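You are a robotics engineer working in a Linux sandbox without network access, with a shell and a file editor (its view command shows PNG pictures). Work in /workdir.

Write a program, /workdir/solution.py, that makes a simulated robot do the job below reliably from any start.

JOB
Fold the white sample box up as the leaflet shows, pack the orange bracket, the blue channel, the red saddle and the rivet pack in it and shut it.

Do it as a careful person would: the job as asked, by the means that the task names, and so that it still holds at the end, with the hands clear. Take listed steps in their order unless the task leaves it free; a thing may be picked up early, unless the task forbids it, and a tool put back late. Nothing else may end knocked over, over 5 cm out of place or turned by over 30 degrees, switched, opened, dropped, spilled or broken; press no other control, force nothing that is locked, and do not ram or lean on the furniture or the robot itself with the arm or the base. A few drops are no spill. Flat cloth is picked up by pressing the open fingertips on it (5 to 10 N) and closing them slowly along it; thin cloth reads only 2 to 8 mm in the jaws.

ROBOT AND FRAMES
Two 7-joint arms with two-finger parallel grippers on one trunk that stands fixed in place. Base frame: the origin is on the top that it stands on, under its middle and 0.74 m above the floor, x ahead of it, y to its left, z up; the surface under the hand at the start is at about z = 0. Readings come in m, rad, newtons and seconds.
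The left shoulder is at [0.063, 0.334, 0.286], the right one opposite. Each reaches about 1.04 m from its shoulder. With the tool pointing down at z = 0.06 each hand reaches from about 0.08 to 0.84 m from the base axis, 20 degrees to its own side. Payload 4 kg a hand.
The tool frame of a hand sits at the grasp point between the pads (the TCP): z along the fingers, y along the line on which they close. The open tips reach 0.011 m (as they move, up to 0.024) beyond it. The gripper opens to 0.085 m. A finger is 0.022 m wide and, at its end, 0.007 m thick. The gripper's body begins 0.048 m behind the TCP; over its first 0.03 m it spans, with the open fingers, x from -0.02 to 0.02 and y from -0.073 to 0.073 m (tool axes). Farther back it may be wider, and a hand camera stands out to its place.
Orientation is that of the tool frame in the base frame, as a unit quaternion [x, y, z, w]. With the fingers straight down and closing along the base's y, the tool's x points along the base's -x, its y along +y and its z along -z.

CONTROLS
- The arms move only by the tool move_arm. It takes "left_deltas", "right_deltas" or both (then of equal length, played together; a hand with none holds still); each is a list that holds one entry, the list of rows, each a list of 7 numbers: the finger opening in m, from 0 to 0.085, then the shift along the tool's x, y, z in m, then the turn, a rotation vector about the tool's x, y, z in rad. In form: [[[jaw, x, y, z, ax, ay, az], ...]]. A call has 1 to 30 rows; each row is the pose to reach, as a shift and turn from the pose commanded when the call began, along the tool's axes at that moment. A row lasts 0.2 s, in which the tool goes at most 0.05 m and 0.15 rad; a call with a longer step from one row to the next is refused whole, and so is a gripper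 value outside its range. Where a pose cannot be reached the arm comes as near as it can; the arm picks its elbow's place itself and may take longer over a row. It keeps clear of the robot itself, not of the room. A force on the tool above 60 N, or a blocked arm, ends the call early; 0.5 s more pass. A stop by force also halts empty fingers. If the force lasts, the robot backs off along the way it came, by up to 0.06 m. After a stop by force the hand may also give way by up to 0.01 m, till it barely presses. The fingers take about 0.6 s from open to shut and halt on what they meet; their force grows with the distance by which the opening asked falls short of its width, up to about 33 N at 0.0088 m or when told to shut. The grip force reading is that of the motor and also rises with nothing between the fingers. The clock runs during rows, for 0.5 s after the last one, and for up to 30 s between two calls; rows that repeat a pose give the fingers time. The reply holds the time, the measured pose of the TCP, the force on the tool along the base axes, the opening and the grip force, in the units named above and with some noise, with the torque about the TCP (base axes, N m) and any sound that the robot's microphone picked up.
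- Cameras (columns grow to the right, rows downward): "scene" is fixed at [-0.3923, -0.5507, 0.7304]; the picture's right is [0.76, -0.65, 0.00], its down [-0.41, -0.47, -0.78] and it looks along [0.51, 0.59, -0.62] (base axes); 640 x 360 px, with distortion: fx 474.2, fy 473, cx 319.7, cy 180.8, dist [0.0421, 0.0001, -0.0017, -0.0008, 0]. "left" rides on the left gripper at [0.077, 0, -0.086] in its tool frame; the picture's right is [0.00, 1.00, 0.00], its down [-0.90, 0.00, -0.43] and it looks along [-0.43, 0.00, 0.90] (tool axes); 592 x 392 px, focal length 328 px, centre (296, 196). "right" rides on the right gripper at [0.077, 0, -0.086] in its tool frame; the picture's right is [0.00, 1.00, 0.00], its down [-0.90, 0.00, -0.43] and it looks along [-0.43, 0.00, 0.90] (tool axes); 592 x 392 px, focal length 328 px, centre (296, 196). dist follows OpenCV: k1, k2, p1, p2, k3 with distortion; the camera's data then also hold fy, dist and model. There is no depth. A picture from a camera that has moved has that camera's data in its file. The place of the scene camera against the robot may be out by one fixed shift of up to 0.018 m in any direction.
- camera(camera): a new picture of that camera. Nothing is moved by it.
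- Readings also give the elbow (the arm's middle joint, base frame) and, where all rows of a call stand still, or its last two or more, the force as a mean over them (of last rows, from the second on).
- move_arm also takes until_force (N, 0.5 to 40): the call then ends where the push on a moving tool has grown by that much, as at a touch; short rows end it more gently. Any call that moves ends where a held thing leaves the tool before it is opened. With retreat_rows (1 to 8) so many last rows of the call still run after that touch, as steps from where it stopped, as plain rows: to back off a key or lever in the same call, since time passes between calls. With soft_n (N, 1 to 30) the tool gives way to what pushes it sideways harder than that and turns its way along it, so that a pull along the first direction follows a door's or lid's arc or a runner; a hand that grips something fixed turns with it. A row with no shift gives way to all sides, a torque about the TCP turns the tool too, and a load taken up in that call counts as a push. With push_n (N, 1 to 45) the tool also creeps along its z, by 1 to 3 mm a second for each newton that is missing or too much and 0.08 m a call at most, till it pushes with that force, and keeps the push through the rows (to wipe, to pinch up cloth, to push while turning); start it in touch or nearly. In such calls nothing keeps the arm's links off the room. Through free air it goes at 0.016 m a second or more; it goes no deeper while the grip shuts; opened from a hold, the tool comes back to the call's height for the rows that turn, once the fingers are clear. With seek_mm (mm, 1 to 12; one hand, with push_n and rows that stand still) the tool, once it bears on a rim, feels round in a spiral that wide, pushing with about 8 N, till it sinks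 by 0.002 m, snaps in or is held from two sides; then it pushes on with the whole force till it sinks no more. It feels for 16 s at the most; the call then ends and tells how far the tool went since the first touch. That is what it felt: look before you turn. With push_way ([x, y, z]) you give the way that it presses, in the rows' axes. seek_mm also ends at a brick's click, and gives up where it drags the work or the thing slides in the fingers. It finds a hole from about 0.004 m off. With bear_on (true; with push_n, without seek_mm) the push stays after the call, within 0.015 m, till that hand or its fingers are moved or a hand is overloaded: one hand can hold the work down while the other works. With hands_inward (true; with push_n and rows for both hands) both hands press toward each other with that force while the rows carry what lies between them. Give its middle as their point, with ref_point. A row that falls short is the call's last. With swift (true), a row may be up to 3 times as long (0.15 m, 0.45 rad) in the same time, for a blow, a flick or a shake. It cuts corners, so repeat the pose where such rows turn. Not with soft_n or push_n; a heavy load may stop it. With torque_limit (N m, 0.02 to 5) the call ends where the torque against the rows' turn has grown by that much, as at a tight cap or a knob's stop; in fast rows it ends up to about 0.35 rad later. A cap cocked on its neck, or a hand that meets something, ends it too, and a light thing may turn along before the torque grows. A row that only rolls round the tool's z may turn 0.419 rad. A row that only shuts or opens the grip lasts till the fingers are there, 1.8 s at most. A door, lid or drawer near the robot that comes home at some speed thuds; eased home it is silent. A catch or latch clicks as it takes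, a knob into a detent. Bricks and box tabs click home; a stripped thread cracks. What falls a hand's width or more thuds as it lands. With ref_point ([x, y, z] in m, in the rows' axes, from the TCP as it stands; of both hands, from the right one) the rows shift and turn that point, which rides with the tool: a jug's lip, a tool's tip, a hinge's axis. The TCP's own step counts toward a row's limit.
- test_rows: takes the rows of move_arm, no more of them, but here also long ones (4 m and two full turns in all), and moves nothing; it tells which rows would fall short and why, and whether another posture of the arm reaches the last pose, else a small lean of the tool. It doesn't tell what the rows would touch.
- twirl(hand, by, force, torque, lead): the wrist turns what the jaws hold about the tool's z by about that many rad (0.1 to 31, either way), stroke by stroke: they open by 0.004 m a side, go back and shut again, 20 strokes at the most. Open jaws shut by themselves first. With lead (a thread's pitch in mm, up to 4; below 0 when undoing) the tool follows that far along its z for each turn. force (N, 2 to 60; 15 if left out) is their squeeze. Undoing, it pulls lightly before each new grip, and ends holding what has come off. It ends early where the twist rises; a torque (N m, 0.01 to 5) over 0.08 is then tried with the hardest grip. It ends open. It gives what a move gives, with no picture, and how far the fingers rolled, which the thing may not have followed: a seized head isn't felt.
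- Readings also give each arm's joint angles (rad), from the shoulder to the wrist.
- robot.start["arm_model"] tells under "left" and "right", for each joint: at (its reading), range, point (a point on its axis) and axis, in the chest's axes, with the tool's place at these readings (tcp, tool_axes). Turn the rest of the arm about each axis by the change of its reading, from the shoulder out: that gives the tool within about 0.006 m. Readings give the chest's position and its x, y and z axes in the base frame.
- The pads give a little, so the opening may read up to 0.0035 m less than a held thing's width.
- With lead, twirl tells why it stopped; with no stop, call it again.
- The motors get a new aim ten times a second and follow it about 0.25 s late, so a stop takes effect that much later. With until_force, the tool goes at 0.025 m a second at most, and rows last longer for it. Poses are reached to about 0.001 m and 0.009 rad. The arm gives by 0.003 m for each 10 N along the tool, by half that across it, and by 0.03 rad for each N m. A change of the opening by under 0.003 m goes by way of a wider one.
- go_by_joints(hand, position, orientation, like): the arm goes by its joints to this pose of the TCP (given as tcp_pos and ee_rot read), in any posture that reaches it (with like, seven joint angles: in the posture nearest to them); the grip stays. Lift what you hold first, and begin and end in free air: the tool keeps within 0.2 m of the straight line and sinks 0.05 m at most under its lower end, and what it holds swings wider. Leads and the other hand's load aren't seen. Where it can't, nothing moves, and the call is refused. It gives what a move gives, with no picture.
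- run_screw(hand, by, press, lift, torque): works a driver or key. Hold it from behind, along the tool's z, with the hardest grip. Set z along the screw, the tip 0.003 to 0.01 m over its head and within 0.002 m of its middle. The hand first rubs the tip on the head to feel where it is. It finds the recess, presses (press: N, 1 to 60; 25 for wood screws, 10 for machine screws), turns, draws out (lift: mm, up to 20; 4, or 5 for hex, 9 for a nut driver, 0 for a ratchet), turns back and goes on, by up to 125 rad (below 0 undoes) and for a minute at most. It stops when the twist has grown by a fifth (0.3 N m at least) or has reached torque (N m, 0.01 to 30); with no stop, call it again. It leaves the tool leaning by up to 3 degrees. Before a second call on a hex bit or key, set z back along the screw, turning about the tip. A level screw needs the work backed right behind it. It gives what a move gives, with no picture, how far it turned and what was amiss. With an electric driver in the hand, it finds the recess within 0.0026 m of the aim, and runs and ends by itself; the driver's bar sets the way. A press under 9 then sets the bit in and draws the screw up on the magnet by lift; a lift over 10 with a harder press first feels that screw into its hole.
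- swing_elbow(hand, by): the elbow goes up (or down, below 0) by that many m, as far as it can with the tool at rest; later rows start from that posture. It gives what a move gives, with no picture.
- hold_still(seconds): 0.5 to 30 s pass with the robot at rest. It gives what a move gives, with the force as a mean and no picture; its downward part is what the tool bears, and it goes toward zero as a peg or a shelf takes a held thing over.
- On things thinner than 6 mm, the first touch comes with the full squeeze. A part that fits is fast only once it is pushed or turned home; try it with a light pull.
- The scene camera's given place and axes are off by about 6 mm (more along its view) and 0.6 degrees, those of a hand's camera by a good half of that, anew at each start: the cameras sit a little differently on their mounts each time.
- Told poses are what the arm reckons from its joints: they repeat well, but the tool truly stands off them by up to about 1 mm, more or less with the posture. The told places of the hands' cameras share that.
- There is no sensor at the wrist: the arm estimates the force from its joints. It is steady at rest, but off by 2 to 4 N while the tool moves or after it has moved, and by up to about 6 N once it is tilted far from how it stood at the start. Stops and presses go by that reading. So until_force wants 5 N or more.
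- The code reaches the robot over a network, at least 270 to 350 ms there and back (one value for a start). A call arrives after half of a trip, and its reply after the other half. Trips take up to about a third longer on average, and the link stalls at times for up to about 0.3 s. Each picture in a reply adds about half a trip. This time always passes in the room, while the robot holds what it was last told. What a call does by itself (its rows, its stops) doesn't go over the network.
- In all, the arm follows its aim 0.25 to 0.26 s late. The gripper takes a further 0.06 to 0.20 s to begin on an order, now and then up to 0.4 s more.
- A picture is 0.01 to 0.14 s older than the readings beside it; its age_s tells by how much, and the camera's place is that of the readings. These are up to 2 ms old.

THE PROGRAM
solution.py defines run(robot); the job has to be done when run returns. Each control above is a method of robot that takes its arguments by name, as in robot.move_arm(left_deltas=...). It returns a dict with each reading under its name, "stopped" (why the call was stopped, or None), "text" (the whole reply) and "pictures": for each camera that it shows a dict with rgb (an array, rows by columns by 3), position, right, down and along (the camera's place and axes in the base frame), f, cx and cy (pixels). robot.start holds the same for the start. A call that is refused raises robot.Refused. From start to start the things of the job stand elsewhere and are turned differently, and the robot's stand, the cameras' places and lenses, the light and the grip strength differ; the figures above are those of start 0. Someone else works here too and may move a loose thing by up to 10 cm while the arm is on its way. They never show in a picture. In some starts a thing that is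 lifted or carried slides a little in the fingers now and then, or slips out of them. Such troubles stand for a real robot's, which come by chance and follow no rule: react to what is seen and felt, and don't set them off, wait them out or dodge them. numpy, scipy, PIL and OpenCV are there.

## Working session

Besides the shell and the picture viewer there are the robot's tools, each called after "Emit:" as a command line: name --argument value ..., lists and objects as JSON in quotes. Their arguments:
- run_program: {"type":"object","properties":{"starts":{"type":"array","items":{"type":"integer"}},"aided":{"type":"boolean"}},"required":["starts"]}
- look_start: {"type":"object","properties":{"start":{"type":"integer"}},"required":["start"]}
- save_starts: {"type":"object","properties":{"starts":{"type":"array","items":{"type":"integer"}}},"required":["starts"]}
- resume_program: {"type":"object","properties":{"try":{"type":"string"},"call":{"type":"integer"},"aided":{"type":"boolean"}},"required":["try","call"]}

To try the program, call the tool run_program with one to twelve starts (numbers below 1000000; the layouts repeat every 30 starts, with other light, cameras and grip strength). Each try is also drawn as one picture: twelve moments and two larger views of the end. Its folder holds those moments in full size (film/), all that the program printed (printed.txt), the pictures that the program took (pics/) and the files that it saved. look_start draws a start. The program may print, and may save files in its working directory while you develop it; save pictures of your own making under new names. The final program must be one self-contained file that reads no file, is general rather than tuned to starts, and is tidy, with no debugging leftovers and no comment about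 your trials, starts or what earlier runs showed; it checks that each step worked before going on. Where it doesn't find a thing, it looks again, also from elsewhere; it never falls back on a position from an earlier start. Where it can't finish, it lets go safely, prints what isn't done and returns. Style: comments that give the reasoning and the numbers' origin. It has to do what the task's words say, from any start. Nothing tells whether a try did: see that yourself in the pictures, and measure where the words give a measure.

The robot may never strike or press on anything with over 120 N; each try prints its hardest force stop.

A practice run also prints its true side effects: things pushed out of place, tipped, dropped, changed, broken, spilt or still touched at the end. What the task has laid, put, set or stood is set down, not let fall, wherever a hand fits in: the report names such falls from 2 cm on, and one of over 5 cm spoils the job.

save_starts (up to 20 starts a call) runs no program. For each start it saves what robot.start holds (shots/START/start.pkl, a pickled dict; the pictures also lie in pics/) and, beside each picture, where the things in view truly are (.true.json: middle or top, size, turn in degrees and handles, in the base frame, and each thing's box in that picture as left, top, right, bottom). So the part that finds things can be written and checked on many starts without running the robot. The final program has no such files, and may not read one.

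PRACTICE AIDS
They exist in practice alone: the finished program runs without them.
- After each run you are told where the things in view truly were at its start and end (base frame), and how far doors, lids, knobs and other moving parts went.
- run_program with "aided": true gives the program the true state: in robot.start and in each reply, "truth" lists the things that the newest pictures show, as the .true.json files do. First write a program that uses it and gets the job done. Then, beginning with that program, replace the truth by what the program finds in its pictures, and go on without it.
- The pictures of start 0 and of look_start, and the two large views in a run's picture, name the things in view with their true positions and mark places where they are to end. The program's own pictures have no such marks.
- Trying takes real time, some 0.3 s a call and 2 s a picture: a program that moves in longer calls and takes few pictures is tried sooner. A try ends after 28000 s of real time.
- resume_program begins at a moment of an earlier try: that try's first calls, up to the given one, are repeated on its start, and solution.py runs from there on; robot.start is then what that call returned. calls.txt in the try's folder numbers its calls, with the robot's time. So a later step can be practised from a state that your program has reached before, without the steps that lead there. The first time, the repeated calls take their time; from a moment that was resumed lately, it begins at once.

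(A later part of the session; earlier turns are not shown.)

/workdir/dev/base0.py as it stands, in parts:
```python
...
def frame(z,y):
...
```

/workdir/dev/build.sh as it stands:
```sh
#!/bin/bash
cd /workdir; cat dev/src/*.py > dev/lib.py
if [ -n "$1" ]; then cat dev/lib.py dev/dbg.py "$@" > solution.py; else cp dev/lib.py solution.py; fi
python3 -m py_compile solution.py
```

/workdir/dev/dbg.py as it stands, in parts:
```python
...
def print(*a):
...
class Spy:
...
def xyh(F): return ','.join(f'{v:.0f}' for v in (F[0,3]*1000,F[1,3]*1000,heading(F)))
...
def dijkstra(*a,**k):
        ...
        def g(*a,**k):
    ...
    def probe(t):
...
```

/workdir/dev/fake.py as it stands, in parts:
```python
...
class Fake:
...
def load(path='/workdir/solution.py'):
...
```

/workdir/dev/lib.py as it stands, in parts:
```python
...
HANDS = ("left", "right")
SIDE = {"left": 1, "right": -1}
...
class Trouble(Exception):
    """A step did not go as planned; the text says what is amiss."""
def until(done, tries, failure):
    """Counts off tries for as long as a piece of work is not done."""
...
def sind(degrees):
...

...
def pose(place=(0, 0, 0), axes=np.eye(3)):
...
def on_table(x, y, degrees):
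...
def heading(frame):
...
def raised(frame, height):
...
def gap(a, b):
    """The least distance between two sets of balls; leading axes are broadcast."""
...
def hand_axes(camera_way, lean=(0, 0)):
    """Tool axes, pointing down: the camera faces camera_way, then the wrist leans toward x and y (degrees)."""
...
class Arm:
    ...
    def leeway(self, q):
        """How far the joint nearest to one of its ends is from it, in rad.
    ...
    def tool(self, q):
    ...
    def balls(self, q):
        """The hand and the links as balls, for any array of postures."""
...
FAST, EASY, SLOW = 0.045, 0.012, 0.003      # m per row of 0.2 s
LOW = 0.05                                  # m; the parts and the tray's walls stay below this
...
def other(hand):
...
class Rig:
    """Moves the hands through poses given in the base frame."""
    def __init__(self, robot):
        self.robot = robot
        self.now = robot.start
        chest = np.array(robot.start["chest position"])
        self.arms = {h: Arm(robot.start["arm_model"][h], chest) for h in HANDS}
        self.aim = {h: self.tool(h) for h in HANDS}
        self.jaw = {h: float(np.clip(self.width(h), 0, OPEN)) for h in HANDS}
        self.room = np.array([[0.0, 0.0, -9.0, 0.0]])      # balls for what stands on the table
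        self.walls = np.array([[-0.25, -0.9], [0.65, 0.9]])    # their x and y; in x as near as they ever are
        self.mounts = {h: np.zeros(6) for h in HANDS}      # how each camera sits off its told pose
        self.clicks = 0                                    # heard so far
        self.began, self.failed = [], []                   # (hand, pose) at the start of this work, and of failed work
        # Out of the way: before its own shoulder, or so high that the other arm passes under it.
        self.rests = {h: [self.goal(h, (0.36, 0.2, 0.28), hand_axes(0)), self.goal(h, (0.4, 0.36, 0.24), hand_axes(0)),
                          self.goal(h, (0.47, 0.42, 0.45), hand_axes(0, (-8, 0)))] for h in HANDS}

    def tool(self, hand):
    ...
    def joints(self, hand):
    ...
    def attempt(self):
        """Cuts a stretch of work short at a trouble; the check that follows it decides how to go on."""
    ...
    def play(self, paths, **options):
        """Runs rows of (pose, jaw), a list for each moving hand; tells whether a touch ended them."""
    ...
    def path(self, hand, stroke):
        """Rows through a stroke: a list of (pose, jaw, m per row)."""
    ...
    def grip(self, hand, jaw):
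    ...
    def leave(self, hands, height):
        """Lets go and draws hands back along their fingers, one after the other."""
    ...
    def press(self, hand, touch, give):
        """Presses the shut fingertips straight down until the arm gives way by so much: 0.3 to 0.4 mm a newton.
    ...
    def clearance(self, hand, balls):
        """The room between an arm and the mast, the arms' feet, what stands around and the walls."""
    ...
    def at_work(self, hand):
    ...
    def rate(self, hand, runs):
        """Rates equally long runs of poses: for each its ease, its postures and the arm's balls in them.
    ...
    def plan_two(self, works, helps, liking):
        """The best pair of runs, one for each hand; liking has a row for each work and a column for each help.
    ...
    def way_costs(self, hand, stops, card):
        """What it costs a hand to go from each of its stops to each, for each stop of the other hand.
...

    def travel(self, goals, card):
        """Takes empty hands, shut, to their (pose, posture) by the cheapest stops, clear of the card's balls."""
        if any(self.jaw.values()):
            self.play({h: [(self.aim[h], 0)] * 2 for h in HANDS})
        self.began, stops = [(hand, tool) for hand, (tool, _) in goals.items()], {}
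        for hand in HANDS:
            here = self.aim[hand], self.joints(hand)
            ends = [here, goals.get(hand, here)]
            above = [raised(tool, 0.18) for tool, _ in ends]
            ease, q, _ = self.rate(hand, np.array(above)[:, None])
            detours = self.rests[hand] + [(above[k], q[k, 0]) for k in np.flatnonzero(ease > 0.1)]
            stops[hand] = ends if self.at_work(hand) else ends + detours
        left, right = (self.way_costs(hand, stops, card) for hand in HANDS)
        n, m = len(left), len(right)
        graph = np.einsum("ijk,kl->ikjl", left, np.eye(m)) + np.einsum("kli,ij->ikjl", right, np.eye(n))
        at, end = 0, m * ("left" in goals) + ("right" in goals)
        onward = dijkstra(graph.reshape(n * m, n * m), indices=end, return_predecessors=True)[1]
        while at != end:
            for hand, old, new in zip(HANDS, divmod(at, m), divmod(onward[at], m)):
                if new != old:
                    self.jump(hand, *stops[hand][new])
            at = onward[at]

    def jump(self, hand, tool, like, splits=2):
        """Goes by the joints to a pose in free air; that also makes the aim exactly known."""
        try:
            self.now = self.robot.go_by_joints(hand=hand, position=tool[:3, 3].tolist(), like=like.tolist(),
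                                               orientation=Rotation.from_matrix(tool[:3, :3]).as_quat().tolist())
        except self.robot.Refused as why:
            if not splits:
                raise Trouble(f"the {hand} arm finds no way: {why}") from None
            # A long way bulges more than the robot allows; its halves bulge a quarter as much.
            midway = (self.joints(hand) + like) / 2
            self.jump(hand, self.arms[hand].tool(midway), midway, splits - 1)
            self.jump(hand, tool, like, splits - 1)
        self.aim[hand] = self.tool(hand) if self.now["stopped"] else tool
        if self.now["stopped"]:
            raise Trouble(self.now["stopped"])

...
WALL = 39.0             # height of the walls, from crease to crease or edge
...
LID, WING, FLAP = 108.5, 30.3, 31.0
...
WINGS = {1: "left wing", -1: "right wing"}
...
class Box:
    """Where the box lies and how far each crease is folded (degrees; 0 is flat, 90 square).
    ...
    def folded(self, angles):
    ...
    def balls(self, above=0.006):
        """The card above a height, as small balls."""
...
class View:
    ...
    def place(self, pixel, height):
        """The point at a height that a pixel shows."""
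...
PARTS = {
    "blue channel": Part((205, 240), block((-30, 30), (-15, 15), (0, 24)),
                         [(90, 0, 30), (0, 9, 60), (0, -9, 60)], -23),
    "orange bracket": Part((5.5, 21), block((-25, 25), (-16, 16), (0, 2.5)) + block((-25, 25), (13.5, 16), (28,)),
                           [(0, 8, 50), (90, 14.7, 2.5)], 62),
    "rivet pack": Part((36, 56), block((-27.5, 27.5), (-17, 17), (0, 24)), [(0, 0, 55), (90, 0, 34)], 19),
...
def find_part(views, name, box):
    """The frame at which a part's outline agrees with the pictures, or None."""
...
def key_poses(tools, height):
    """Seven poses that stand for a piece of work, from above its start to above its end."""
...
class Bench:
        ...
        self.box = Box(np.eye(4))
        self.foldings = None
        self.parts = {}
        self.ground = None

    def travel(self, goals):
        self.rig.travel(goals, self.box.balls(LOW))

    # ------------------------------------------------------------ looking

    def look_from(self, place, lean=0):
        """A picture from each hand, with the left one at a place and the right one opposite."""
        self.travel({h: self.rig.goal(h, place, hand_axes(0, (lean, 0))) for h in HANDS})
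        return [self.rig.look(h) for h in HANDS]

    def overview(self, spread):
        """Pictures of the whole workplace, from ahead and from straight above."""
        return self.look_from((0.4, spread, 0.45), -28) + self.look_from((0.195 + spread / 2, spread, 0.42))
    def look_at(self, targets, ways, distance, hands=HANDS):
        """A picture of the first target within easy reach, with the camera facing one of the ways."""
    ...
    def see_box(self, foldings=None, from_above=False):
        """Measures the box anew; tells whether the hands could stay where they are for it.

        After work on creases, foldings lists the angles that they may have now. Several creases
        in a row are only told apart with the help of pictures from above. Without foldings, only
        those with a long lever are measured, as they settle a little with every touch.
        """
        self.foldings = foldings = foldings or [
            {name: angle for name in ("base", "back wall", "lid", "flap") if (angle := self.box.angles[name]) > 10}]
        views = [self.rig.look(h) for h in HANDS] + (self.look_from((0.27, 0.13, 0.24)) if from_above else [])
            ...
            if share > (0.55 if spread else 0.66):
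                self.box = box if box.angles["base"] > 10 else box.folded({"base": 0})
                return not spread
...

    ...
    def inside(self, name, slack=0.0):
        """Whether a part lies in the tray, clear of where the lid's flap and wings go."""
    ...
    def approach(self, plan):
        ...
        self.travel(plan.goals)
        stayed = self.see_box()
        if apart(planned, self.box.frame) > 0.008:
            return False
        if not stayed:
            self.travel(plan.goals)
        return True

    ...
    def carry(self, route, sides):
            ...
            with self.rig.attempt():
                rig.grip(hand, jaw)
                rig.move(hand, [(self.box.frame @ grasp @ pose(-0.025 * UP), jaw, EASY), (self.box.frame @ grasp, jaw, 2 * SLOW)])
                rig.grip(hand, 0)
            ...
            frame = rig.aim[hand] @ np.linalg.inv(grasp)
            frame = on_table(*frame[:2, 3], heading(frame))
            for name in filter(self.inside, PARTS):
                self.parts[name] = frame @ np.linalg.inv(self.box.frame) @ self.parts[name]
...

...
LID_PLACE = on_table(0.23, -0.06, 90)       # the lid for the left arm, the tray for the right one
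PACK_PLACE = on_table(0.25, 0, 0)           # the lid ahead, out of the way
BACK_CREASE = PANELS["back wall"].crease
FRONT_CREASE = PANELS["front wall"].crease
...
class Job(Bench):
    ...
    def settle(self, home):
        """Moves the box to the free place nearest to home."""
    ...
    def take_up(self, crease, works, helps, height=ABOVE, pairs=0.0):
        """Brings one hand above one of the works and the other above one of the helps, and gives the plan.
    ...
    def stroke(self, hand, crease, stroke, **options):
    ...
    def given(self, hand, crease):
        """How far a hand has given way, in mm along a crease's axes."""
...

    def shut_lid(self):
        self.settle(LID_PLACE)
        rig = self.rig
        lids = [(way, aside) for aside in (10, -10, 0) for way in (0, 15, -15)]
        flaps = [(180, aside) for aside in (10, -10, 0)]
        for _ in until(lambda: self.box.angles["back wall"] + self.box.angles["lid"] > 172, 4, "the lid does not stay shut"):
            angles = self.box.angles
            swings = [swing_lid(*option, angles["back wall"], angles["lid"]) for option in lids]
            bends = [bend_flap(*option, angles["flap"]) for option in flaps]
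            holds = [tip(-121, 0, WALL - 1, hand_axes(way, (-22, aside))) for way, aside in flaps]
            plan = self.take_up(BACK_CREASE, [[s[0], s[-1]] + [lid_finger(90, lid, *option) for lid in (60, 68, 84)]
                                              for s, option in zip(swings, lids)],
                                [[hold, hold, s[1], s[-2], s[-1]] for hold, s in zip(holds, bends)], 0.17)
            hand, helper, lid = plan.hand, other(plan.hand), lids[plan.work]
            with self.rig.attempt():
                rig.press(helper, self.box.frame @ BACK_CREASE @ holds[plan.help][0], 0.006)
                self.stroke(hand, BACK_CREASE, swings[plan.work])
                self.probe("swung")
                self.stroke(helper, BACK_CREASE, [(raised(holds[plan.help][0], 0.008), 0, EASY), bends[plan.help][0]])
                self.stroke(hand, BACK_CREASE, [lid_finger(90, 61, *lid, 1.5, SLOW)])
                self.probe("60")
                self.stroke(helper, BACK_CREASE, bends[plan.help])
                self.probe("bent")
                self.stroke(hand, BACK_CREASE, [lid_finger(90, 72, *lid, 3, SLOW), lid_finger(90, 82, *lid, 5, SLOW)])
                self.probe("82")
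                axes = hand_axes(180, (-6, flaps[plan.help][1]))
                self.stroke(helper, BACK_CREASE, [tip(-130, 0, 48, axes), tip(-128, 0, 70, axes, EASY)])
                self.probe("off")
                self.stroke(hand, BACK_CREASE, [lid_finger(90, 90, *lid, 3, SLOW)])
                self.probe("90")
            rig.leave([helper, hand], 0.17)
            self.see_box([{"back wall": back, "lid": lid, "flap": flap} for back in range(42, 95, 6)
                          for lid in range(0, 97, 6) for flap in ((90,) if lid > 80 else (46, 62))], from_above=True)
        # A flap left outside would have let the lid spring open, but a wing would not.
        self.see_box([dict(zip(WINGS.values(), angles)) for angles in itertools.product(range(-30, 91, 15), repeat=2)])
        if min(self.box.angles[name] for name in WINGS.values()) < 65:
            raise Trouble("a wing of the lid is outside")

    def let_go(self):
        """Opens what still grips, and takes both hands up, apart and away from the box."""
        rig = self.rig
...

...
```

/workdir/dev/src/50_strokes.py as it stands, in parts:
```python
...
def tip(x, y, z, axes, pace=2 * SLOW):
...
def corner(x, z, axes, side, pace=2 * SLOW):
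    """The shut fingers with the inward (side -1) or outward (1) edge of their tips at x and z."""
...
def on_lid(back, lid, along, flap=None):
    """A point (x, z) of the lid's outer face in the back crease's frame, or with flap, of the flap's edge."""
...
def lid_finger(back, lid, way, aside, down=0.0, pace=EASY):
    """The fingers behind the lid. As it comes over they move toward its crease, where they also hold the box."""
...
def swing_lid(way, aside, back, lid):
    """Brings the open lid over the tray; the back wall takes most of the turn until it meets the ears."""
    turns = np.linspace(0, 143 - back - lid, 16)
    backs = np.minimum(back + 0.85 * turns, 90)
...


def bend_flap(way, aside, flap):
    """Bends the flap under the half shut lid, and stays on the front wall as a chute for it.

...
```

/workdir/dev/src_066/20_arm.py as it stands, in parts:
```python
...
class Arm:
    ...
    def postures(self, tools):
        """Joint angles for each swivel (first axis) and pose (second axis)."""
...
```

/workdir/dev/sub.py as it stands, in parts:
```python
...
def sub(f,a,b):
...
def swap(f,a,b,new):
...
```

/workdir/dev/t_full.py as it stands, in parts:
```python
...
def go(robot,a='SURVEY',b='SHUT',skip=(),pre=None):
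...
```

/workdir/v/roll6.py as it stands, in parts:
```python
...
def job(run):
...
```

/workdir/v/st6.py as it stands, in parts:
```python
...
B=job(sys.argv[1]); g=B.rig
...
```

View /workdir/v/a.png

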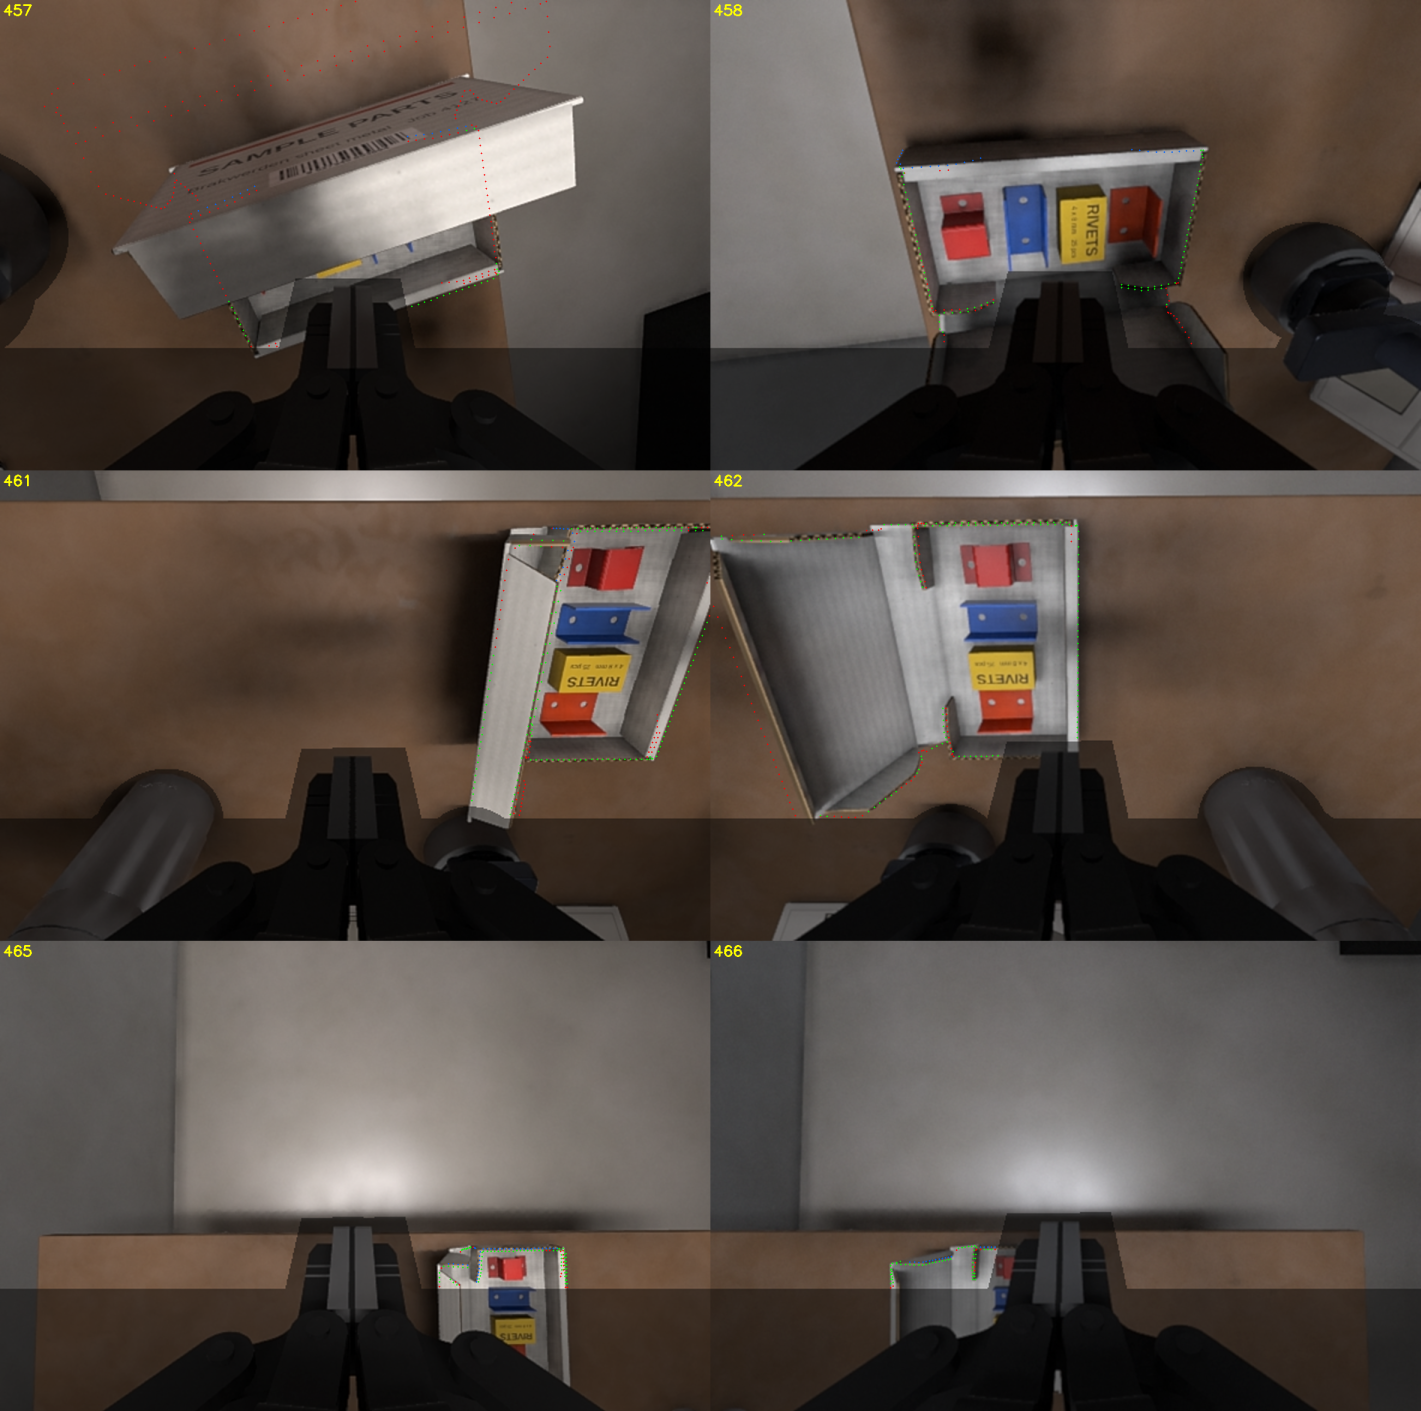

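```bash
cd /workdir && cat v/st6.py; cat dev/fake.py | cut -c1-200; python3 - <<'E'
import sys; sys.path.insert(0,'/workdir/dev')
from off import *
run='073_start1'
S,G=pickle.load(open(f'/workdir/runs/{run}/states.pkl','rb')); C=pickle.load(open(f'/workdir/runs/{run}/calls.pkl','rb'))
s=S[max(k for k in S if k<240)]; g=Rig(Fake(3)); g.room=G['balls']; box=Box(s['frame'],s['angles'])
for a,b in zip(C,C[1:]):
    if 230<b[0]<246 and b[1]=='go_by_joints':
        h=b[2]['hand']; q=np.linspace(a[3][h+'_joint angles'],b[2]['like'],12); B=g.arms[h].balls(q)
        print(b[0],h,q[0].round(2),q[-1].round(2),a[3][h+'_tcp_pos'],b[2]['position'])
        print(' clear',(g.clearance(h,B)*1000).round(),'\n card',(gap(B,box.balls(LOW))*1000).round(),'\n z',((B[...,2]-B[...,3]).min(1)*1000).round(),'\n other',(gap(B,g.arms[other(h)].balls(np.array(b[3][other(h)+'_joint angles'])))*1000).round())
E
```

```text
exec(open('/workdir/v/roll6.py').read().split("if __name__")[0])
B=job(sys.argv[1]); g=B.rig
def K(S,h): return np.array([key_poses([r[0] for r in s],h) for s in S])
eo=[(way, np.array(lean)) for lean in ((0, 0), (0, -9), (0, 9), (-6, -9), (-6, 9)) for way in (0, 180, 30, -30, 150, 210)]
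T=[(PANELS[n].crease,K([fold_up(a,WALL,151) for a in EDGE_AXES],ABOVE),K(holding(-110),ABOVE)) for n in SIDES.values()]
T+=[(PANELS[SIDES[s]].crease,K([fold_ear(*o,-s*e,-38,159) for o in eo],ABOVE),K(holding(-120,(0,25,-25)),ABOVE)) for (s,e) in EARS]
ro=[(way, aside) for aside in (0, 6, -6) for way in (0, 180)]
L=82.5
T+=[(FRONT_CREASE,K([[face(L+6,0,15,a),face(60,0,40,a),face(19,0,69,a),face(0,0,72,a),face(70,0,60,a)] for a in EDGE_AXES],.11),K(holding(-98),.11)),(FRONT_CREASE,K([crimp(w,46) for w in (90,-90)],.11),K(holding(-98),.11)),(FRONT_CREASE,K([roll_in(*o,(42,66)) for o in ro],.11),K(holding(-102,leans=(30,38)),.11))]
for x,y,hd in eval(sys.argv[2]):
    F=on_table(x,y,hd); print(x,y,hd,' '.join('%s%5.2f'%(p.hand[0],p.ease) for c,w,h in T for p in [g.plan_two(F@c@w,F@c@h,np.zeros((len(w),len(h))))]),flush=True)
import pickle,sys,os,builtins
class Fake:
    def __init__(s,n=3): s.start=pickle.load(open(f'/workdir/shots/{n}/start.pkl','rb'))
def load(path='/workdir/solution.py'):
    os.chdir('/tmp'); ns={}; exec(compile(open(path).read(),path,'exec'),ns); ns['print']=builtins.print; return ns
231 left [-0.52  0.33 -1.58  1.97  0.36  1.2  -1.19] [ 0.73  0.56  0.    1.7  -0.16  1.05 -0.64] [0.2705, 0.1299, 0.2645] [0.34254693865920544, 0.016638294552401622, 0.14]
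 clear [202. 210. 219. 226. 226. 223. 218. 209. 201. 196. 192. 185.] 
 card [172. 161. 150. 139. 127. 115. 102.  88.  75.  64.  55.  49.] 
 z [234. 227. 217. 207. 195. 183. 171. 158. 146. 134. 124. 116.] 
 other [61. 61. 61. 61. 61. 61. 61. 61. 61. 61. 61. 60.]
240 right [ 1.76  0.8  -0.05  1.36  0.41  1.54 -0.01] [ 2.41  0.26  2.25  2.   -0.65  1.31 -1.54] [0.0845, 0.0983, 0.1603] [0.2810108438202955, -0.10385806242276426, 0.33]
 clear [ 14.  14.  15.  25.  42.  61.  85. 112. 138. 151. 165. 176.] 
 card [232. 211. 199. 197. 197. 201. 207. 213. 220. 227. 234. 243.] 
 z [138. 156. 177. 197. 216. 233. 234. 234. 234. 234. 234. 234.] 
 other [ 44.  44.  31.  13. -19. -46. -23.   2.  22.  56.  92. 105.]
241 right [ 2.29  0.34  2.29  2.02 -0.68  1.42 -1.4 ] [ 0.42  0.18  0.    2.4  -0.83  0.53 -1.27] [0.2812, -0.1039, 0.3294] [0.2810108438202955, -0.10385806242276426, 0.15000000000000002]
 clear [155. 155. 160. 169. 173. 170. 167. 164. 160. 157. 153. 149.] 
 card [249. 218. 188. 162. 138. 119. 103.  91.  83.  77.  74.  73.] 
 z [234. 234. 234. 224. 200. 180. 163. 149. 140. 133. 129. 127.] 
 other [124. 125. 123. 115. 106. 101.  99.  97.  89.  83.  79.  76.]
```

```bash
cd /workdir && cat dev/sub.py; head -12 v/roll6.py | cut -c1-220; cp -r dev/src dev/src_073; python3 - <<'E'
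import sys; sys.path.insert(0,'dev')
from sub import *
swap('30','    def travel(self, goals, card):','    def jump(self','''    def cheapest_way(self, stops, hands, card):
        """The cost and the moves (hand, pose, posture) that take these hands from their first stop to their second."""
        left, right = (self.way_costs(hand, stops, card) for hand in HANDS)
        n, m = len(left), len(right)
        graph = np.einsum("ijk,kl->ikjl", left, np.eye(m)) + np.einsum("kli,ij->ikjl", right, np.eye(n))
        at, end, moves = 0, m * ("left" in hands) + ("right" in hands), []
        costs, onward = dijkstra(graph.reshape(n * m, n * m), indices=end, return_predecessors=True)
        while at != end:
            moves += [(hand, *stops[hand][new])
                      for hand, old, new in zip(HANDS, divmod(at, m), divmod(onward[at], m)) if new != old]
            at = onward[at]
        return costs[0], moves

    def travel(self, goals, card):
        """Takes empty hands, shut, to their (pose, posture), clear of each other and of the card's balls."""
        if any(self.jaw.values()):
            self.play({h: [(self.aim[h], 0)] * 2 for h in HANDS})
        self.began, stops = [(hand, tool) for hand, (tool, _) in goals.items()], {}
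        for hand in HANDS:
            here = self.aim[hand], self.joints(hand)
            ends = [here, goals.get(hand, here)]
            above = [raised(tool, 0.18) for tool, _ in ends]
            ease, q, _ = self.rate(hand, np.array(above)[:, None])
            detours = self.rests[hand] + [(above[k], q[k, 0]) for k in np.flatnonzero(ease > 0.1)]
            stops[hand] = ends if self.at_work(hand) else ends + detours
        cost, moves = self.cheapest_way(stops, goals, card)
        for hand in list(goals) * 4:
            if cost > 25:      # a tight way, so stops scattered round its middle are tried as well
                arm, midway = self.arms[hand], (self.joints(hand) + goals[hand][1]) / 2
                more = [(arm.tool(q), q) for q in self.chance.normal(midway, 0.4, (8, 7)) if arm.leeway(q) > 0.15]
                cost, moves = min((cost, moves), self.cheapest_way({**stops, hand: stops[hand] + more}, goals, card),
                                  key=lambda way: way[0])
        for move in moves:
            self.jump(*move)

''')
sub('30',"        self.clicks = 0 ","        self.chance = np.random.default_rng(0)\n        self.clicks = 0 ")
E
python3 - <<'E'
import sys; sys.path.insert(0,'/workdir/dev')
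from off import *
for run,n0 in (('073_start1',240),('073_start13',330),('073_start19',333)):
  S,G=pickle.load(open(f'/workdir/runs/{run}/states.pkl','rb')); C=pickle.load(open(f'/workdir/runs/{run}/calls.pkl','rb'))
  k=next(i for i,c in enumerate(C) if 'click' in c[3]['text']); J=[i for i in range(k-9,k) if C[i][1]=='go_by_joints']
  s=S[max(x for x in S if x<C[k][0])]; g=Rig(Fake(int(run.split('start')[1]))); g.room=G['balls']; box=Box(s['frame'],s['angles'])
  g.now=C[J[0]-1][3]; g.aim={h:g.tool(h) for h in HANDS}; g.jaw={h:0 for h in HANDS}; kw=C[J[-1]][2]
  g.jump=lambda h,t,q:print('  jump',h,t[:3,3].round(3),q.round(2))
  f=g.cheapest_way
  def cw(*a):
      r=f(*a); print(' cost %.0f'%r[0],end=''); return r
  g.cheapest_way=cw; t=time.time()
  g.travel({kw['hand']:(pose(kw['position'],Rotation.from_quat(kw['orientation']).as_matrix()),np.array(kw['like']))},box.balls(LOW)); print(time.time()-t)
E
```

```text
import glob
def sub(f,a,b):
    f=f if '/' in f else glob.glob(f'/workdir/dev/src/{f}*')[0]
    s=open(f).read(); assert s.count(a)==1,(f,a,s.count(a)); open(f,'w').write(s.replace(a,b))
def swap(f,a,b,new):
    "replace from a up to (not including) b"
    f=f if '/' in f else glob.glob(f'/workdir/dev/src/{f}*')[0]
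    s=open(f).read(); i=s.index(a); j=s.index(b,i+1); open(f,'w').write(s[:i]+new+s[j:])
import sys; sys.path.insert(0,'/workdir/dev')
from off import *
def job(run):
    n=int(run.split('start')[1])%30
    S,G=pickle.load(open(f'/workdir/runs/{run}/states.pkl','rb')); B=Job(Fake(n)); B.ground=Ground.__new__(Ground); B.ground.__dict__.update(G); B.rig.room=B.ground.balls
    B.rig.walls[:,1]=(-.53,.53); B.S=S; return B
if __name__=='__main__':
  B=job(sys.argv[1]); g=B.rig
  options = [(way, aside) for aside in (0, 6, -6) for way in (0, 180)]
  works=np.array([key_poses([r[0] for r in roll_in(*o,(42,66))],.11) for o in options]); H=holding(-102, leans=(30, 38)); helps=np.array([key_poses([r[0] for r in s],.11) for s in H])
  for hd in (180,160,135,112,90):
   for x in (.19,.21,.23,.25):
 cost 243 cost 66 cost 243 cost 243 cost 73  jump right [ 0.173 -0.128  0.232] [1.63 0.8  0.08 1.75 0.38 1.82 0.08]
  jump right [ 0.041 -0.056  0.143] [ 1.64  0.23  0.12  2.24 -0.17  0.74 -1.01]
  jump right [ 0.281 -0.104  0.15 ] [ 0.42  0.18  0.    2.4  -0.83  0.53 -1.27]
0.17087006568908691
 cost 240 cost 67 cost 240 cost 240 cost 72  jump right [ 0.173 -0.127  0.233] [1.63 0.81 0.08 1.75 0.38 1.82 0.08]
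  jump right [ 0.041 -0.055  0.143] [ 1.64  0.23  0.11  2.24 -0.17  0.74 -1.01]
  jump right [ 0.282 -0.104  0.15 ] [ 0.43  0.18 -0.    2.4  -0.83  0.53 -1.27]
0.20778560638427734
 cost 242 cost 57 cost 242 cost 242 cost 77  jump right [ 0.174 -0.128  0.232] [1.62 0.81 0.08 1.75 0.38 1.82 0.08]
  jump right [ 0.043 -0.054  0.143] [ 1.63  0.23  0.12  2.24 -0.17  0.74 -1.01]
  jump right [ 0.282 -0.105  0.15 ] [ 0.42  0.18 -0.    2.4  -0.83  0.53 -1.28]
0.21132898330688477
```

```bash
cd /workdir && python3 - <<'E'
import sys; sys.path.insert(0,'dev')
from sub import *
swap('30','        for hand in list(goals) * 4:','        for move in moves:','''        for hand in list(goals) * 5:
            if cost > 25:      # a tight way, so stops scattered round it are tried as well
                arm, usual = self.arms[hand], stops[hand][:7] + [move[1:] for move in moves if move[0] == hand]
                scattered = self.chance.normal(np.linspace(self.joints(hand), goals[hand][1], 20), 0.35)
                stops[hand] = usual + [(arm.tool(q), q) for q in scattered if arm.leeway(q) > 0.15]
                cost, moves = self.cheapest_way(stops, goals, card)
''')
E
cat > v/trav8.py <<'E'
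import sys; sys.path.insert(0,'/workdir/dev')
from off import *
for run,n0 in (('073_start1',240),('073_start13',330),('073_start19',333)):
  S,G=pickle.load(open(f'/workdir/runs/{run}/states.pkl','rb')); C=pickle.load(open(f'/workdir/runs/{run}/calls.pkl','rb'))
  k=next(i for i,c in enumerate(C) if 'click' in c[3]['text']); J=[i for i in range(k-9,k) if C[i][1]=='go_by_joints']
  s=S[max(x for x in S if x<C[k][0])]; g=Rig(Fake(int(run.split('start')[1]))); g.room=G['balls']; box=Box(s['frame'],s['angles']); g.chance=np.random.default_rng(n0)
  g.now=C[J[0]-1][3]; g.aim={h:g.tool(h) for h in HANDS}; g.jaw={h:0 for h in HANDS}; kw=C[J[-1]][2]
  g.jump=lambda h,t,q:print('  jump',h,t[:3,3].round(3),t[:3,2].round(2),q.round(2))
  f=g.cheapest_way
  def cw(*a):
      r=f(*a); print(' cost %.0f'%r[0],end=''); return r
  g.cheapest_way=cw; t=time.time()
  g.travel({kw['hand']:(pose(kw['position'],Rotation.from_quat(kw['orientation']).as_matrix()),np.array(kw['like']))},box.balls(LOW)); print(time.time()-t)
E
python3 v/trav8.py
```

```text
 cost 243 cost 204 cost 79 cost 79 cost 33 cost 12  jump right [0.144 0.023 0.38 ] [ 0.28 -0.03 -0.96] [ 1.73  0.12  0.18  1.54  0.26  1.51 -0.48]
  jump right [-0.031 -0.25   0.243] [-0.6  -0.7  -0.38] [ 1.48  0.51  0.29  2.28 -0.39  1.57 -0.71]
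  jump right [ 0.281 -0.104  0.15 ] [-0.    0.41 -0.91] [ 0.42  0.18  0.    2.4  -0.83  0.53 -1.27]
0.8726062774658203
 cost 240 cost 139 cost 11  jump right [ 0.147 -0.112  0.294] [ 0.39 -0.76 -0.51] [ 1.64  0.52 -0.    1.72  0.36  1.87  0.01]
  jump right [ 0.007 -0.169  0.256] [-0.61 -0.24 -0.76] [ 0.99  0.1  -0.06  2.22 -0.42  1.42 -1.24]
  jump right [ 0.282 -0.104  0.15 ] [-0.    0.41 -0.91] [ 0.43  0.18 -0.    2.4  -0.83  0.53 -1.27]
0.35958409309387207
 cost 242 cost 56 cost 39 cost 39 cost 39 cost 39  jump right [-0.066 -0.266  0.228] [-0.63 -0.51 -0.59] [ 1.04  0.25 -0.29  2.46 -0.47  1.29 -1.03]
  jump right [ 0.282 -0.105  0.15 ] [ 0.    0.41 -0.91] [ 0.42  0.18 -0.    2.4  -0.83  0.53 -1.28]
0.7897815704345703
```

```bash
cd /workdir && sed -n 60,137p dev/src/20_arm.py; python3 - <<'E'
import sys; sys.path.insert(0,'dev')
from sub import *
swap('30','            above = [raised(tool, 0.18) for tool, _ in ends]','            self.jump(*move)','''            stops[hand] = ends if self.at_work(hand) else [*ends, *self.rests[hand], *self.detours(hand, ends)]
        for move in self.cheapest_way(stops, goals, card)[1]:
''')
sub('30','''    def cheapest_way(self''','''    def detours(self, hand, ends):
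        """Stops above the ends of a way and out to the hand's own side of them, in much the same postures."""
        arm = self.arms[hand]
        for (tool, like), shift in itertools.product(ends, ((0, 0, 0.18), (0.05, 0.2 * SIDE[hand], 0.12))):
            tool = pose(shift) @ tool
            q = arm.postures(tool[None])[:, 0]
            q = q[arm.leeway(q) > 0.1]
            if len(q):
                yield tool, q[np.abs(q - like).max(1).argmin()]

    def cheapest_way(self''')
sub('30',"        self.chance = np.random.default_rng(0)\n","")
E
python3 v/trav8.py
```

```text
    offset[2] = (finger_corners(jaw) @ axes[2]).min()
    return pose(place - offset, axes)


def hover(tool, height):
    """The tool drawn back along its fingers until their tips are at a height."""
    return tool @ pose(UP * max(0, height + 0.03 - tool[2, 3]) / tool[2, 2])


def viewpoint(target, axes, distance):
    """The tool pose whose camera has a target in the middle of what it sees above the gripper."""
    return pose(target - axes @ ([0.077, 0, -0.086] + distance * np.array([-sind(14), 0, cosd(14)])), axes)


class Arm:
    """One arm as shoulder, elbow and wrist. The links' side offsets of about 0.01 m are left out."""

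    SWIVELS = np.array([-40, -20, 0, 20, 40])      # degrees of elbow swing from straight up
    MOUNT = np.array([-1, -1, 1])                  # the hand sits on the last joint by half a turn

    def __init__(self, model, chest):
        points = np.array(model["point"]) + chest
        self.low, self.high = np.array(model["range"]).T
        self.low[[1, 5]] = 0       # a straight shoulder or wrist is singular, so count it as an end
        self.shoulder = np.array([*points[0, :2], points[1, 2]])
        self.upper = np.linalg.norm(points[3] - points[1])
        self.fore = np.linalg.norm(points[5] - points[3])
        self.hand = np.linalg.norm(np.array(model["tcp"]) + chest - points[5])
        # The joints are z-y-z-y-z-y-z; the rolling ones count the other way on the right arm.
        side = -np.sign(model["axis"][0][2])
        self.signs = np.array([-side, 1, side, 1, side, 1, side])
        self.foot = beads((*self.shoulder[:2], 0.04), self.shoulder, 0.052, 6)

    def postures(self, tools):
        """Joint angles for each swivel (first axis) and pose (second axis)."""
        swivels = np.radians(np.repeat(self.SWIVELS, len(tools)))[:, None]
        tools = np.tile(tools, (len(self.SWIVELS), 1, 1))
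        line = tools[:, :3, 3] - self.hand * tools[:, :3, 2] - self.shoulder
        bend = ((line ** 2).sum(1) - self.upper ** 2 - self.fore ** 2) / (2 * self.upper * self.fore)
        bend, line = np.arccos(np.clip(bend, -1, 1))[:, None], unit(line)
        hinge = Rotation.from_rotvec(line * swivels).apply(unit(np.cross(UP, line)))
        rise = np.arctan2(self.fore * np.sin(bend), self.upper + self.fore * np.cos(bend))
        upper = Rotation.from_rotvec(-hinge * rise).apply(line)
        shoulder = Rotation.from_matrix(np.stack([np.cross(hinge, upper), hinge, upper], 2))
        wrist = (shoulder * Rotation.from_euler("Y", bend)).inv() * Rotation.from_matrix(tools[:, :3, :3] * self.MOUNT)
        q = np.hstack([shoulder.as_euler("ZYZ"), bend, wrist.as_euler("ZYZ")]) * self.signs
        return q.reshape(len(self.SWIVELS), -1, 7)

    def leeway(self, q):
        """How far the joint nearest to one of its ends is from it, in rad.

        The elbow counts fourfold: its angle is fixed by the pose, so it does not wander.
        """
        return (np.minimum(q - self.low, self.high - q) * [1, 2, 1, 4, 1, 1, 1]).min(-1)

    def chain(self, q):
        """The elbows, the wrists and the tool axes of a list of postures."""
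        angles = np.reshape(q, (-1, 7)) * self.signs
        upper = Rotation.from_euler("ZYZ", angles[:, :3])
        fore = upper * Rotation.from_euler("Y", angles[:, 3:4])
        axes = (fore * Rotation.from_euler("ZYZ", angles[:, 4:])).as_matrix() * self.MOUNT
        elbow = self.shoulder + upper.apply(UP * self.upper)
        return elbow, elbow + fore.apply(UP * self.fore), axes

    def tool(self, q):
        _, (wrist,), (axes,) = self.chain(q)
        return pose(wrist + self.hand * axes[:, 2], axes)

    def balls(self, q):
        """The hand and the links as balls, for any array of postures."""
        elbow, wrist, axes = self.chain(q)
        hand = wrist[:, None] + (HAND_BALLS[:, :3] + UP * self.hand) @ axes.transpose(0, 2, 1)
        links = np.vstack([np.linspace(wrist, elbow, 6), np.linspace(elbow, self.shoulder, 7)[1:]])
        places = np.concatenate([hand, links.transpose(1, 0, 2)], 1)
        radii = np.broadcast_to(np.r_[HAND_BALLS[:, 3], np.full(12, 0.052)], places.shape[:2])
        return np.dstack([places, radii]).reshape(*np.shape(q)[:-1], -1, 4)


 cost 24  jump right [ 0.134 -0.102  0.28 ] [ 0.47 -0.39 -0.79] [ 1.77  0.22 -0.    1.92  0.39  1.54  0.03]
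  jump right [ 0.281 -0.104  0.15 ] [-0.    0.41 -0.91] [ 0.42  0.18  0.    2.4  -0.83  0.53 -1.27]
0.023888111114501953
 cost 26  jump right [ 0.134 -0.101  0.28 ] [ 0.47 -0.39 -0.79] [1.77 0.23 0.   1.92 0.39 1.55 0.03]
  jump right [ 0.282 -0.104  0.15 ] [-0.    0.41 -0.91] [ 0.43  0.18 -0.    2.4  -0.83  0.53 -1.27]
0.02873706817626953
 cost 15  jump right [ 0.138 -0.1    0.28 ] [ 0.47 -0.4  -0.79] [ 1.76  0.23 -0.    1.92  0.4   1.54  0.03]
  jump right [ 0.282 -0.105  0.15 ] [ 0.    0.41 -0.91] [ 0.42  0.18 -0.    2.4  -0.83  0.53 -1.28]
0.028337717056274414
```

```bash
cd /workdir && python3 - <<'E'
import sys; sys.path.insert(0,'dev')
from sub import *
swap('50','def bend_flap(','\n\n\n','''def chute(x, aside):
    """The fingers on the front wall, overhanging it inward to x, for the flap to slide down on."""
    return corner(x, 44 + (x + 103) * sind(10), hand_axes(180, (-10, aside)), 1, SLOW)


def bend_flap(aside, flap):
    """Bends the flap under the half shut lid, and stays there as a chute.

    Its edge has to clear the inner wall's face at x = -109.5; 6.5 mm are allowed for the arm's
    give and for the error in the box's place.
    """
    def at(lid, angle, shift):
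        x, z = on_lid(90, lid, LID, max(angle, flap)) + shift
        return corner(x, z, hand_axes(180, (-7, aside)), 1)

    if flap > 75:      # it is on the front wall already
        return [corner(-122, z, hand_axes(180, (-10, aside)), 1) for z in (48, 45)] + [chute(-103, aside)]
    return [at(60, 0, (-12, -24)), at(60, 0, (-12, -9)), at(61, 46, (0, -9)), at(63, 65, (1, -8)), at(64, 80, (3, -8)),
            at(65, 92, (4, -8)), at(67, 100, (4, -8)), chute(-103, aside)]''')
s=open('dev/src/50_strokes.py').read(); print(s[s.index('def chute')-200:][-400:])
swap('60','    def shut_lid(self):','    def let_go','''    def shut_lid(self):
        for _ in until(lambda: self.box.angles["back wall"] + self.box.angles["lid"] > 172, 4, "the lid does not stay shut"):
            self.settle(SHUT_PLACE)
            self.tuck_lid_in()
            self.see_box([{"back wall": back, "lid": lid, "flap": flap} for back in range(30, 95, 6)
                          for lid in range(0, 97, 6) for flap in ((90,) if back + lid > 155 else (0, 50))], from_above=True)
        # A flap left outside would have let the lid spring open, but a wing would lie flat on the side.
        self.see_box([dict(zip(WINGS.values(), angles)) for angles in itertools.product((5, 90), repeat=2)])
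        if min(self.box.angles[name] for name in WINGS.values()) < 45:
            raise Trouble("a wing of the lid is outside")

    def tuck_lid_in(self):
        """One hand leads the lid down; the other first holds the tray, then guides the flap into it."""
        rig, angles = self.rig, self.box.angles
        lids, asides = [(way, aside) for aside in (10, -10, 0) for way in (0, 15, -15)], (10, -10, 0)
        swings = [swing_lid(*option, angles["back wall"], angles["lid"]) for option in lids]
        bends = [bend_flap(aside, angles["flap"]) for aside in asides]
        holds = [tip(-121, 0, WALL - 1, hand_axes(180, (-22, aside))) for aside in asides]
        plan = self.take_up(BACK_CREASE, [[s[0], s[-1]] + [lid_finger(90, lid, *option) for lid in (60, 68, 84)]
                                          for s, option in zip(swings, lids)],
                            [[hold, hold, s[1], s[-2], s[-1]] for hold, s in zip(holds, bends)], 0.19)
        hand, helper, lid, aside = plan.hand, other(plan.hand), lids[plan.work], asides[plan.help]
        hold, bend, away = holds[plan.help][0], bends[plan.help], hand_axes(180, (-6, aside))
        with rig.attempt():
            rig.press(helper, self.box.frame @ BACK_CREASE @ hold, 0.006)
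            self.stroke(hand, BACK_CREASE, swings[plan.work])
            self.probe("swung")
            self.stroke(helper, BACK_CREASE, [(raised(hold, 0.008), 0, EASY), bend[0]])
            self.stroke(hand, BACK_CREASE, [lid_finger(90, max(61, angles["back wall"] + angles["lid"] - 88), *lid, 1.5, SLOW)])
            for guide in (bend, [chute(-99, aside)], [chute(-96, aside)]):
                self.stroke(helper, BACK_CREASE, guide)
                self.probe("bent")
                self.stroke(hand, BACK_CREASE, [lid_finger(90, 72, *lid, 3, SLOW), lid_finger(90, 82, *lid, 5, SLOW)])
                self.probe("82")
                self.stroke(helper, BACK_CREASE, [tip(-132, 0, 46, away)])
                self.probe("off")
                if self.given(hand, BACK_CREASE)[2] < 6:      # a flap that stands on the front wall keeps it 10 mm up
                    self.stroke(hand, BACK_CREASE, [lid_finger(90, 90, *lid, 3, SLOW)])
                    self.probe("90")
                    break
        rig.leave([helper, hand], 0.19)

''')
sub('60','PACK_PLACE =','SHUT_PLACE = on_table(0.25, -0.06, 90)\nPACK_PLACE =')
sub('50','np.linspace(0, 143 - back - lid, 16)','np.linspace(0, max(143 - back - lid, 0), 16)')
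E
cat > v/shut8.py <<'E'
exec(open('/workdir/v/roll6.py').read().split("if __name__")[0])
B=job(sys.argv[1]); g=B.rig
def K(S,h): return np.array([key_poses([r[0] for r in s],h) for s in S])
lids, asides = [(way, aside) for aside in (10, -10, 0) for way in (0, 15, -15)], (10, -10, 0)
T=[]
for bw,ld,fl in ((43,0,37),(52,42,54)):
    swings = [swing_lid(*option, bw,ld) for option in lids]; bends = [bend_flap(aside, fl) for aside in asides]; holds = [tip(-121, 0, WALL - 1, hand_axes(180, (-22, aside))) for aside in asides]
    T.append((BACK_CREASE,K([[s[0], s[-1]] + [lid_finger(90, lid, *option) for lid in (60, 68, 84)] for s, option in zip(swings, lids)],.19),K([[hold, hold, s[1], s[-2], s[-1]] for hold, s in zip(holds, bends)],.19)))
for hd in (90,75,105):
  for x in (.19,.21,.23,.25,.27):
    print(hd,x,' | '.join(' '.join('%5.2f'%p.ease for c,w,h in T for F in [on_table(x,y,hd)] for p in [g.plan_two(F@c@w,F@c@h,np.zeros((len(w),len(h))))]) for y in (-.14,-.1,-.08,-.06,-.02)),flush=True)
E
python3 v/shut8.py 073_start1
```

```text
x, z, hand_axes(180, (-7, aside)), 1)

    if flap > 75:      # it is on the front wall already
        return [corner(-122, z, hand_axes(180, (-10, aside)), 1) for z in (48, 45)] + [chute(-103, aside)]
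    return [at(60, 0, (-12, -24)), at(60, 0, (-12, -9)), at(61, 46, (0, -9)), at(63, 65, (1, -8)), at(64, 80, (3, -8)),
            at(65, 92, (4, -8)), at(67, 100, (4, -8)), chute(-103, aside)]



90 0.19 -1.00 -1.00 | -1.00 -1.00 | -1.00 -1.00 | -0.96 -0.96 | -0.36 -0.36
90 0.21 -0.89 -0.89 | -0.75 -0.75 | -0.59 -0.59 | -0.39 -0.39 | -0.04  0.17
90 0.23 -0.27 -0.27 | -0.14 -0.14 |  0.00  0.00 |  0.19  0.19 | -0.04  0.36
90 0.25  0.35  0.35 |  0.47  0.47 |  0.52  0.52 |  0.23  0.52 |  0.00  0.52
90 0.27  0.52  0.52 |  0.52  0.52 |  0.52  0.52 |  0.52  0.52 |  0.37  0.52
75 0.19 -1.00 -1.00 | -1.00 -1.00 | -1.00 -1.00 | -1.00 -1.00 | -1.00 -1.00
75 0.21 -1.00 -1.00 | -1.00 -1.00 | -1.00 -1.00 | -1.00 -1.00 | -1.00 -1.00
75 0.23 -1.00 -1.00 | -1.00 -1.00 | -1.00 -1.00 | -1.00 -1.00 | -0.76 -0.76
75 0.25 -1.00 -1.00 | -1.00 -1.00 | -1.00 -1.00 | -0.77 -0.77 | -0.23 -0.23
75 0.27 -0.58 -0.58 | -0.50 -0.50 | -0.37 -0.37 | -0.19 -0.19 |  0.31  0.31
105 0.19 -0.03 -0.03 |  0.20  0.20 |  0.35  0.35 |  0.30  0.52 | -0.40  0.52
105 0.21  0.34  0.34 |  0.52  0.52 |  0.52  0.52 |  0.39  0.52 | -0.04  0.52
105 0.23  0.26  0.26 |  0.52  0.52 |  0.52  0.52 |  0.52  0.52 | -0.04  0.52
105 0.25  0.12  0.12 |  0.30  0.52 |  0.30  0.52 |  0.52  0.52 | -0.04  0.52
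105 0.27  0.01  0.01 |  0.52  0.52 |  0.30  0.52 |  0.30  0.52 | -0.01  0.52
```

```bash
cd /workdir && python3 - <<'E'
import sys; sys.path.insert(0,'dev')
from sub import *
sub('60','SHUT_PLACE = on_table(0.25, -0.06, 90)\n','')
sub('60','BACK_CREASE = ','SHUT_PLACE = on_table(0.22, -0.085, 105)    # the hands face each other, clear of the mast\nBACK_CREASE = ')
sub('50','def bend_flap(aside, flap):','def bend_flap(aside, slope, flap):')
sub('50','    if flap > 75:      # it is on the front wall already','    if slope > 155:      # the lid is so far down that the flap is on the front wall already')
sub('60','bend_flap(aside, angles["flap"])','bend_flap(aside, slope, angles["flap"])')
sub('60','max(61, angles["back wall"] + angles["lid"] - 88)','max(61, slope - 88)')
sub('60','''        rig, angles = self.rig, self.box.angles
        lids,''','''        rig, angles = self.rig, self.box.angles
        slope = angles["back wall"] + angles["lid"]
        lids,''')
sub('55','''                self.box = box if box.angles["base"] > 10 else box.folded({"base": 0})''','''                self.follow(box if box.angles["base"] > 10 else box.folded({"base": 0}))''')
swap('55','''            frame = on_table(*frame[:2, 3], heading(frame))
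            for name in filter''','''            rig.grip(hand, jaw)
            rig.leave([hand], 0.12)''','''            self.follow(self.box.at(on_table(*frame[:2, 3], heading(frame))))
''')
sub('55','''    # ------------------------------------------------------------ looking
''','''    def follow(self, box):
        """Takes note of the box's new state; the parts in it have come along."""
        motion = box.frame @ np.linalg.inv(self.box.frame)
        self.parts.update({name: motion @ frame for name, frame in self.parts.items() if self.inside(name, 0.015)})
        self.box = box

    # ------------------------------------------------------------ looking
''')
sub('60','''            self.see_box()

    def shut_lid''','''            self.see_box()
            if all(map(self.inside, PARTS)):      # a last look, in case one has been disturbed since
                views = self.look_at([self.box.frame[:3, 3]], (0, 30, -30), 0.28)
                self.parts.update({n: frame for n in PARTS if (frame := find_part(views, n, self.box)) is not None})

    def shut_lid''')
E
cat dev/resume.py; grep -B3 -A2 SHUT runs/073_start1/log.txt
```

```text
# usage: resume.py RUN CALLNO(log #) -> writes dev/state.py with the Bench state; prints the call to resume from
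import sys,pickle,zlib,base64,numpy as np
S,G=pickle.load(open(f'/workdir/runs/{sys.argv[1]}/states.pkl','rb')); s=S[int(sys.argv[2])]
G={k:(v if k in('balls','ends') else np.uint8((np.minimum(v,.255)*1000).round())) for k,v in G.items()}
open('/workdir/dev/state.py','w').write(f'''
import zlib,base64
def restore(B):
    s,G=pickle.loads(zlib.decompress(base64.b64decode("{base64.b64encode(zlib.compress(pickle.dumps((s,G)))).decode()}")))
    B.box=Box(s['frame']).folded(s['angles']); B.parts=s['parts']; B.station=s.get('station',TRAY_PLACE); B.home=s.get('home',TRAY_PLACE); B.rig.mounts.update(s['mounts']); B.rig.aim=s['aim']; B.rig.jaw=s['jaw']
    B.ground=Ground.__new__(Ground); B.ground.__dict__.update({{k:v if k in('balls','ends') else v/1000 for k,v in G.items()}}); B.rig.room=B.ground.balls; BASE[0]=s['call']; B.rig.walls[:,1]=np.add(G.get('ends',(-.5,.5)),(-.135,.135))
''')
print('resume call',s['call'])
#392 t1098 red 180,291,39 e[0,-1] 0 
#401 t1120 red 255,-68,2 e[-1,-1] 1 
#403 t1120 box 251,-1,-1 s0.71 e-1.1-1.0-0.5
SHUT
#407 t1132 box 251,-1,-0 s0.82 e-0.6-1.2+0.1 BW=39/43
#415 t1148 box 230,-61,90 s0.80 e-1.4+0.0-0.3 BW=42/43 FL=31/37
```

```bash
cd /workdir && python3 dev/resume.py 073_start1 403 && cat > dev/t.py <<'E'
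def test(robot):
    def pre(B):
        f=B.take_up
        def g(*a,**k):
            p=f(*a,**k); B.box=B.box.at(B.box.frame@pose((-0.0045,0,0))); return p
        B.take_up=g
        v=B.look_at([B.box.frame[:3, 3]], (0, 30, -30), 0.28)
        for n in PARTS:
            F=find_part(v,n,B.box); print(n,xyh(B.parts[n]),F is not None and xyh(F))
    go(robot,'SHUT',pre=pre)
E
dev/build.sh dev/state.py dev/t_full.py dev/t.py
```

```text
resume call 400
```

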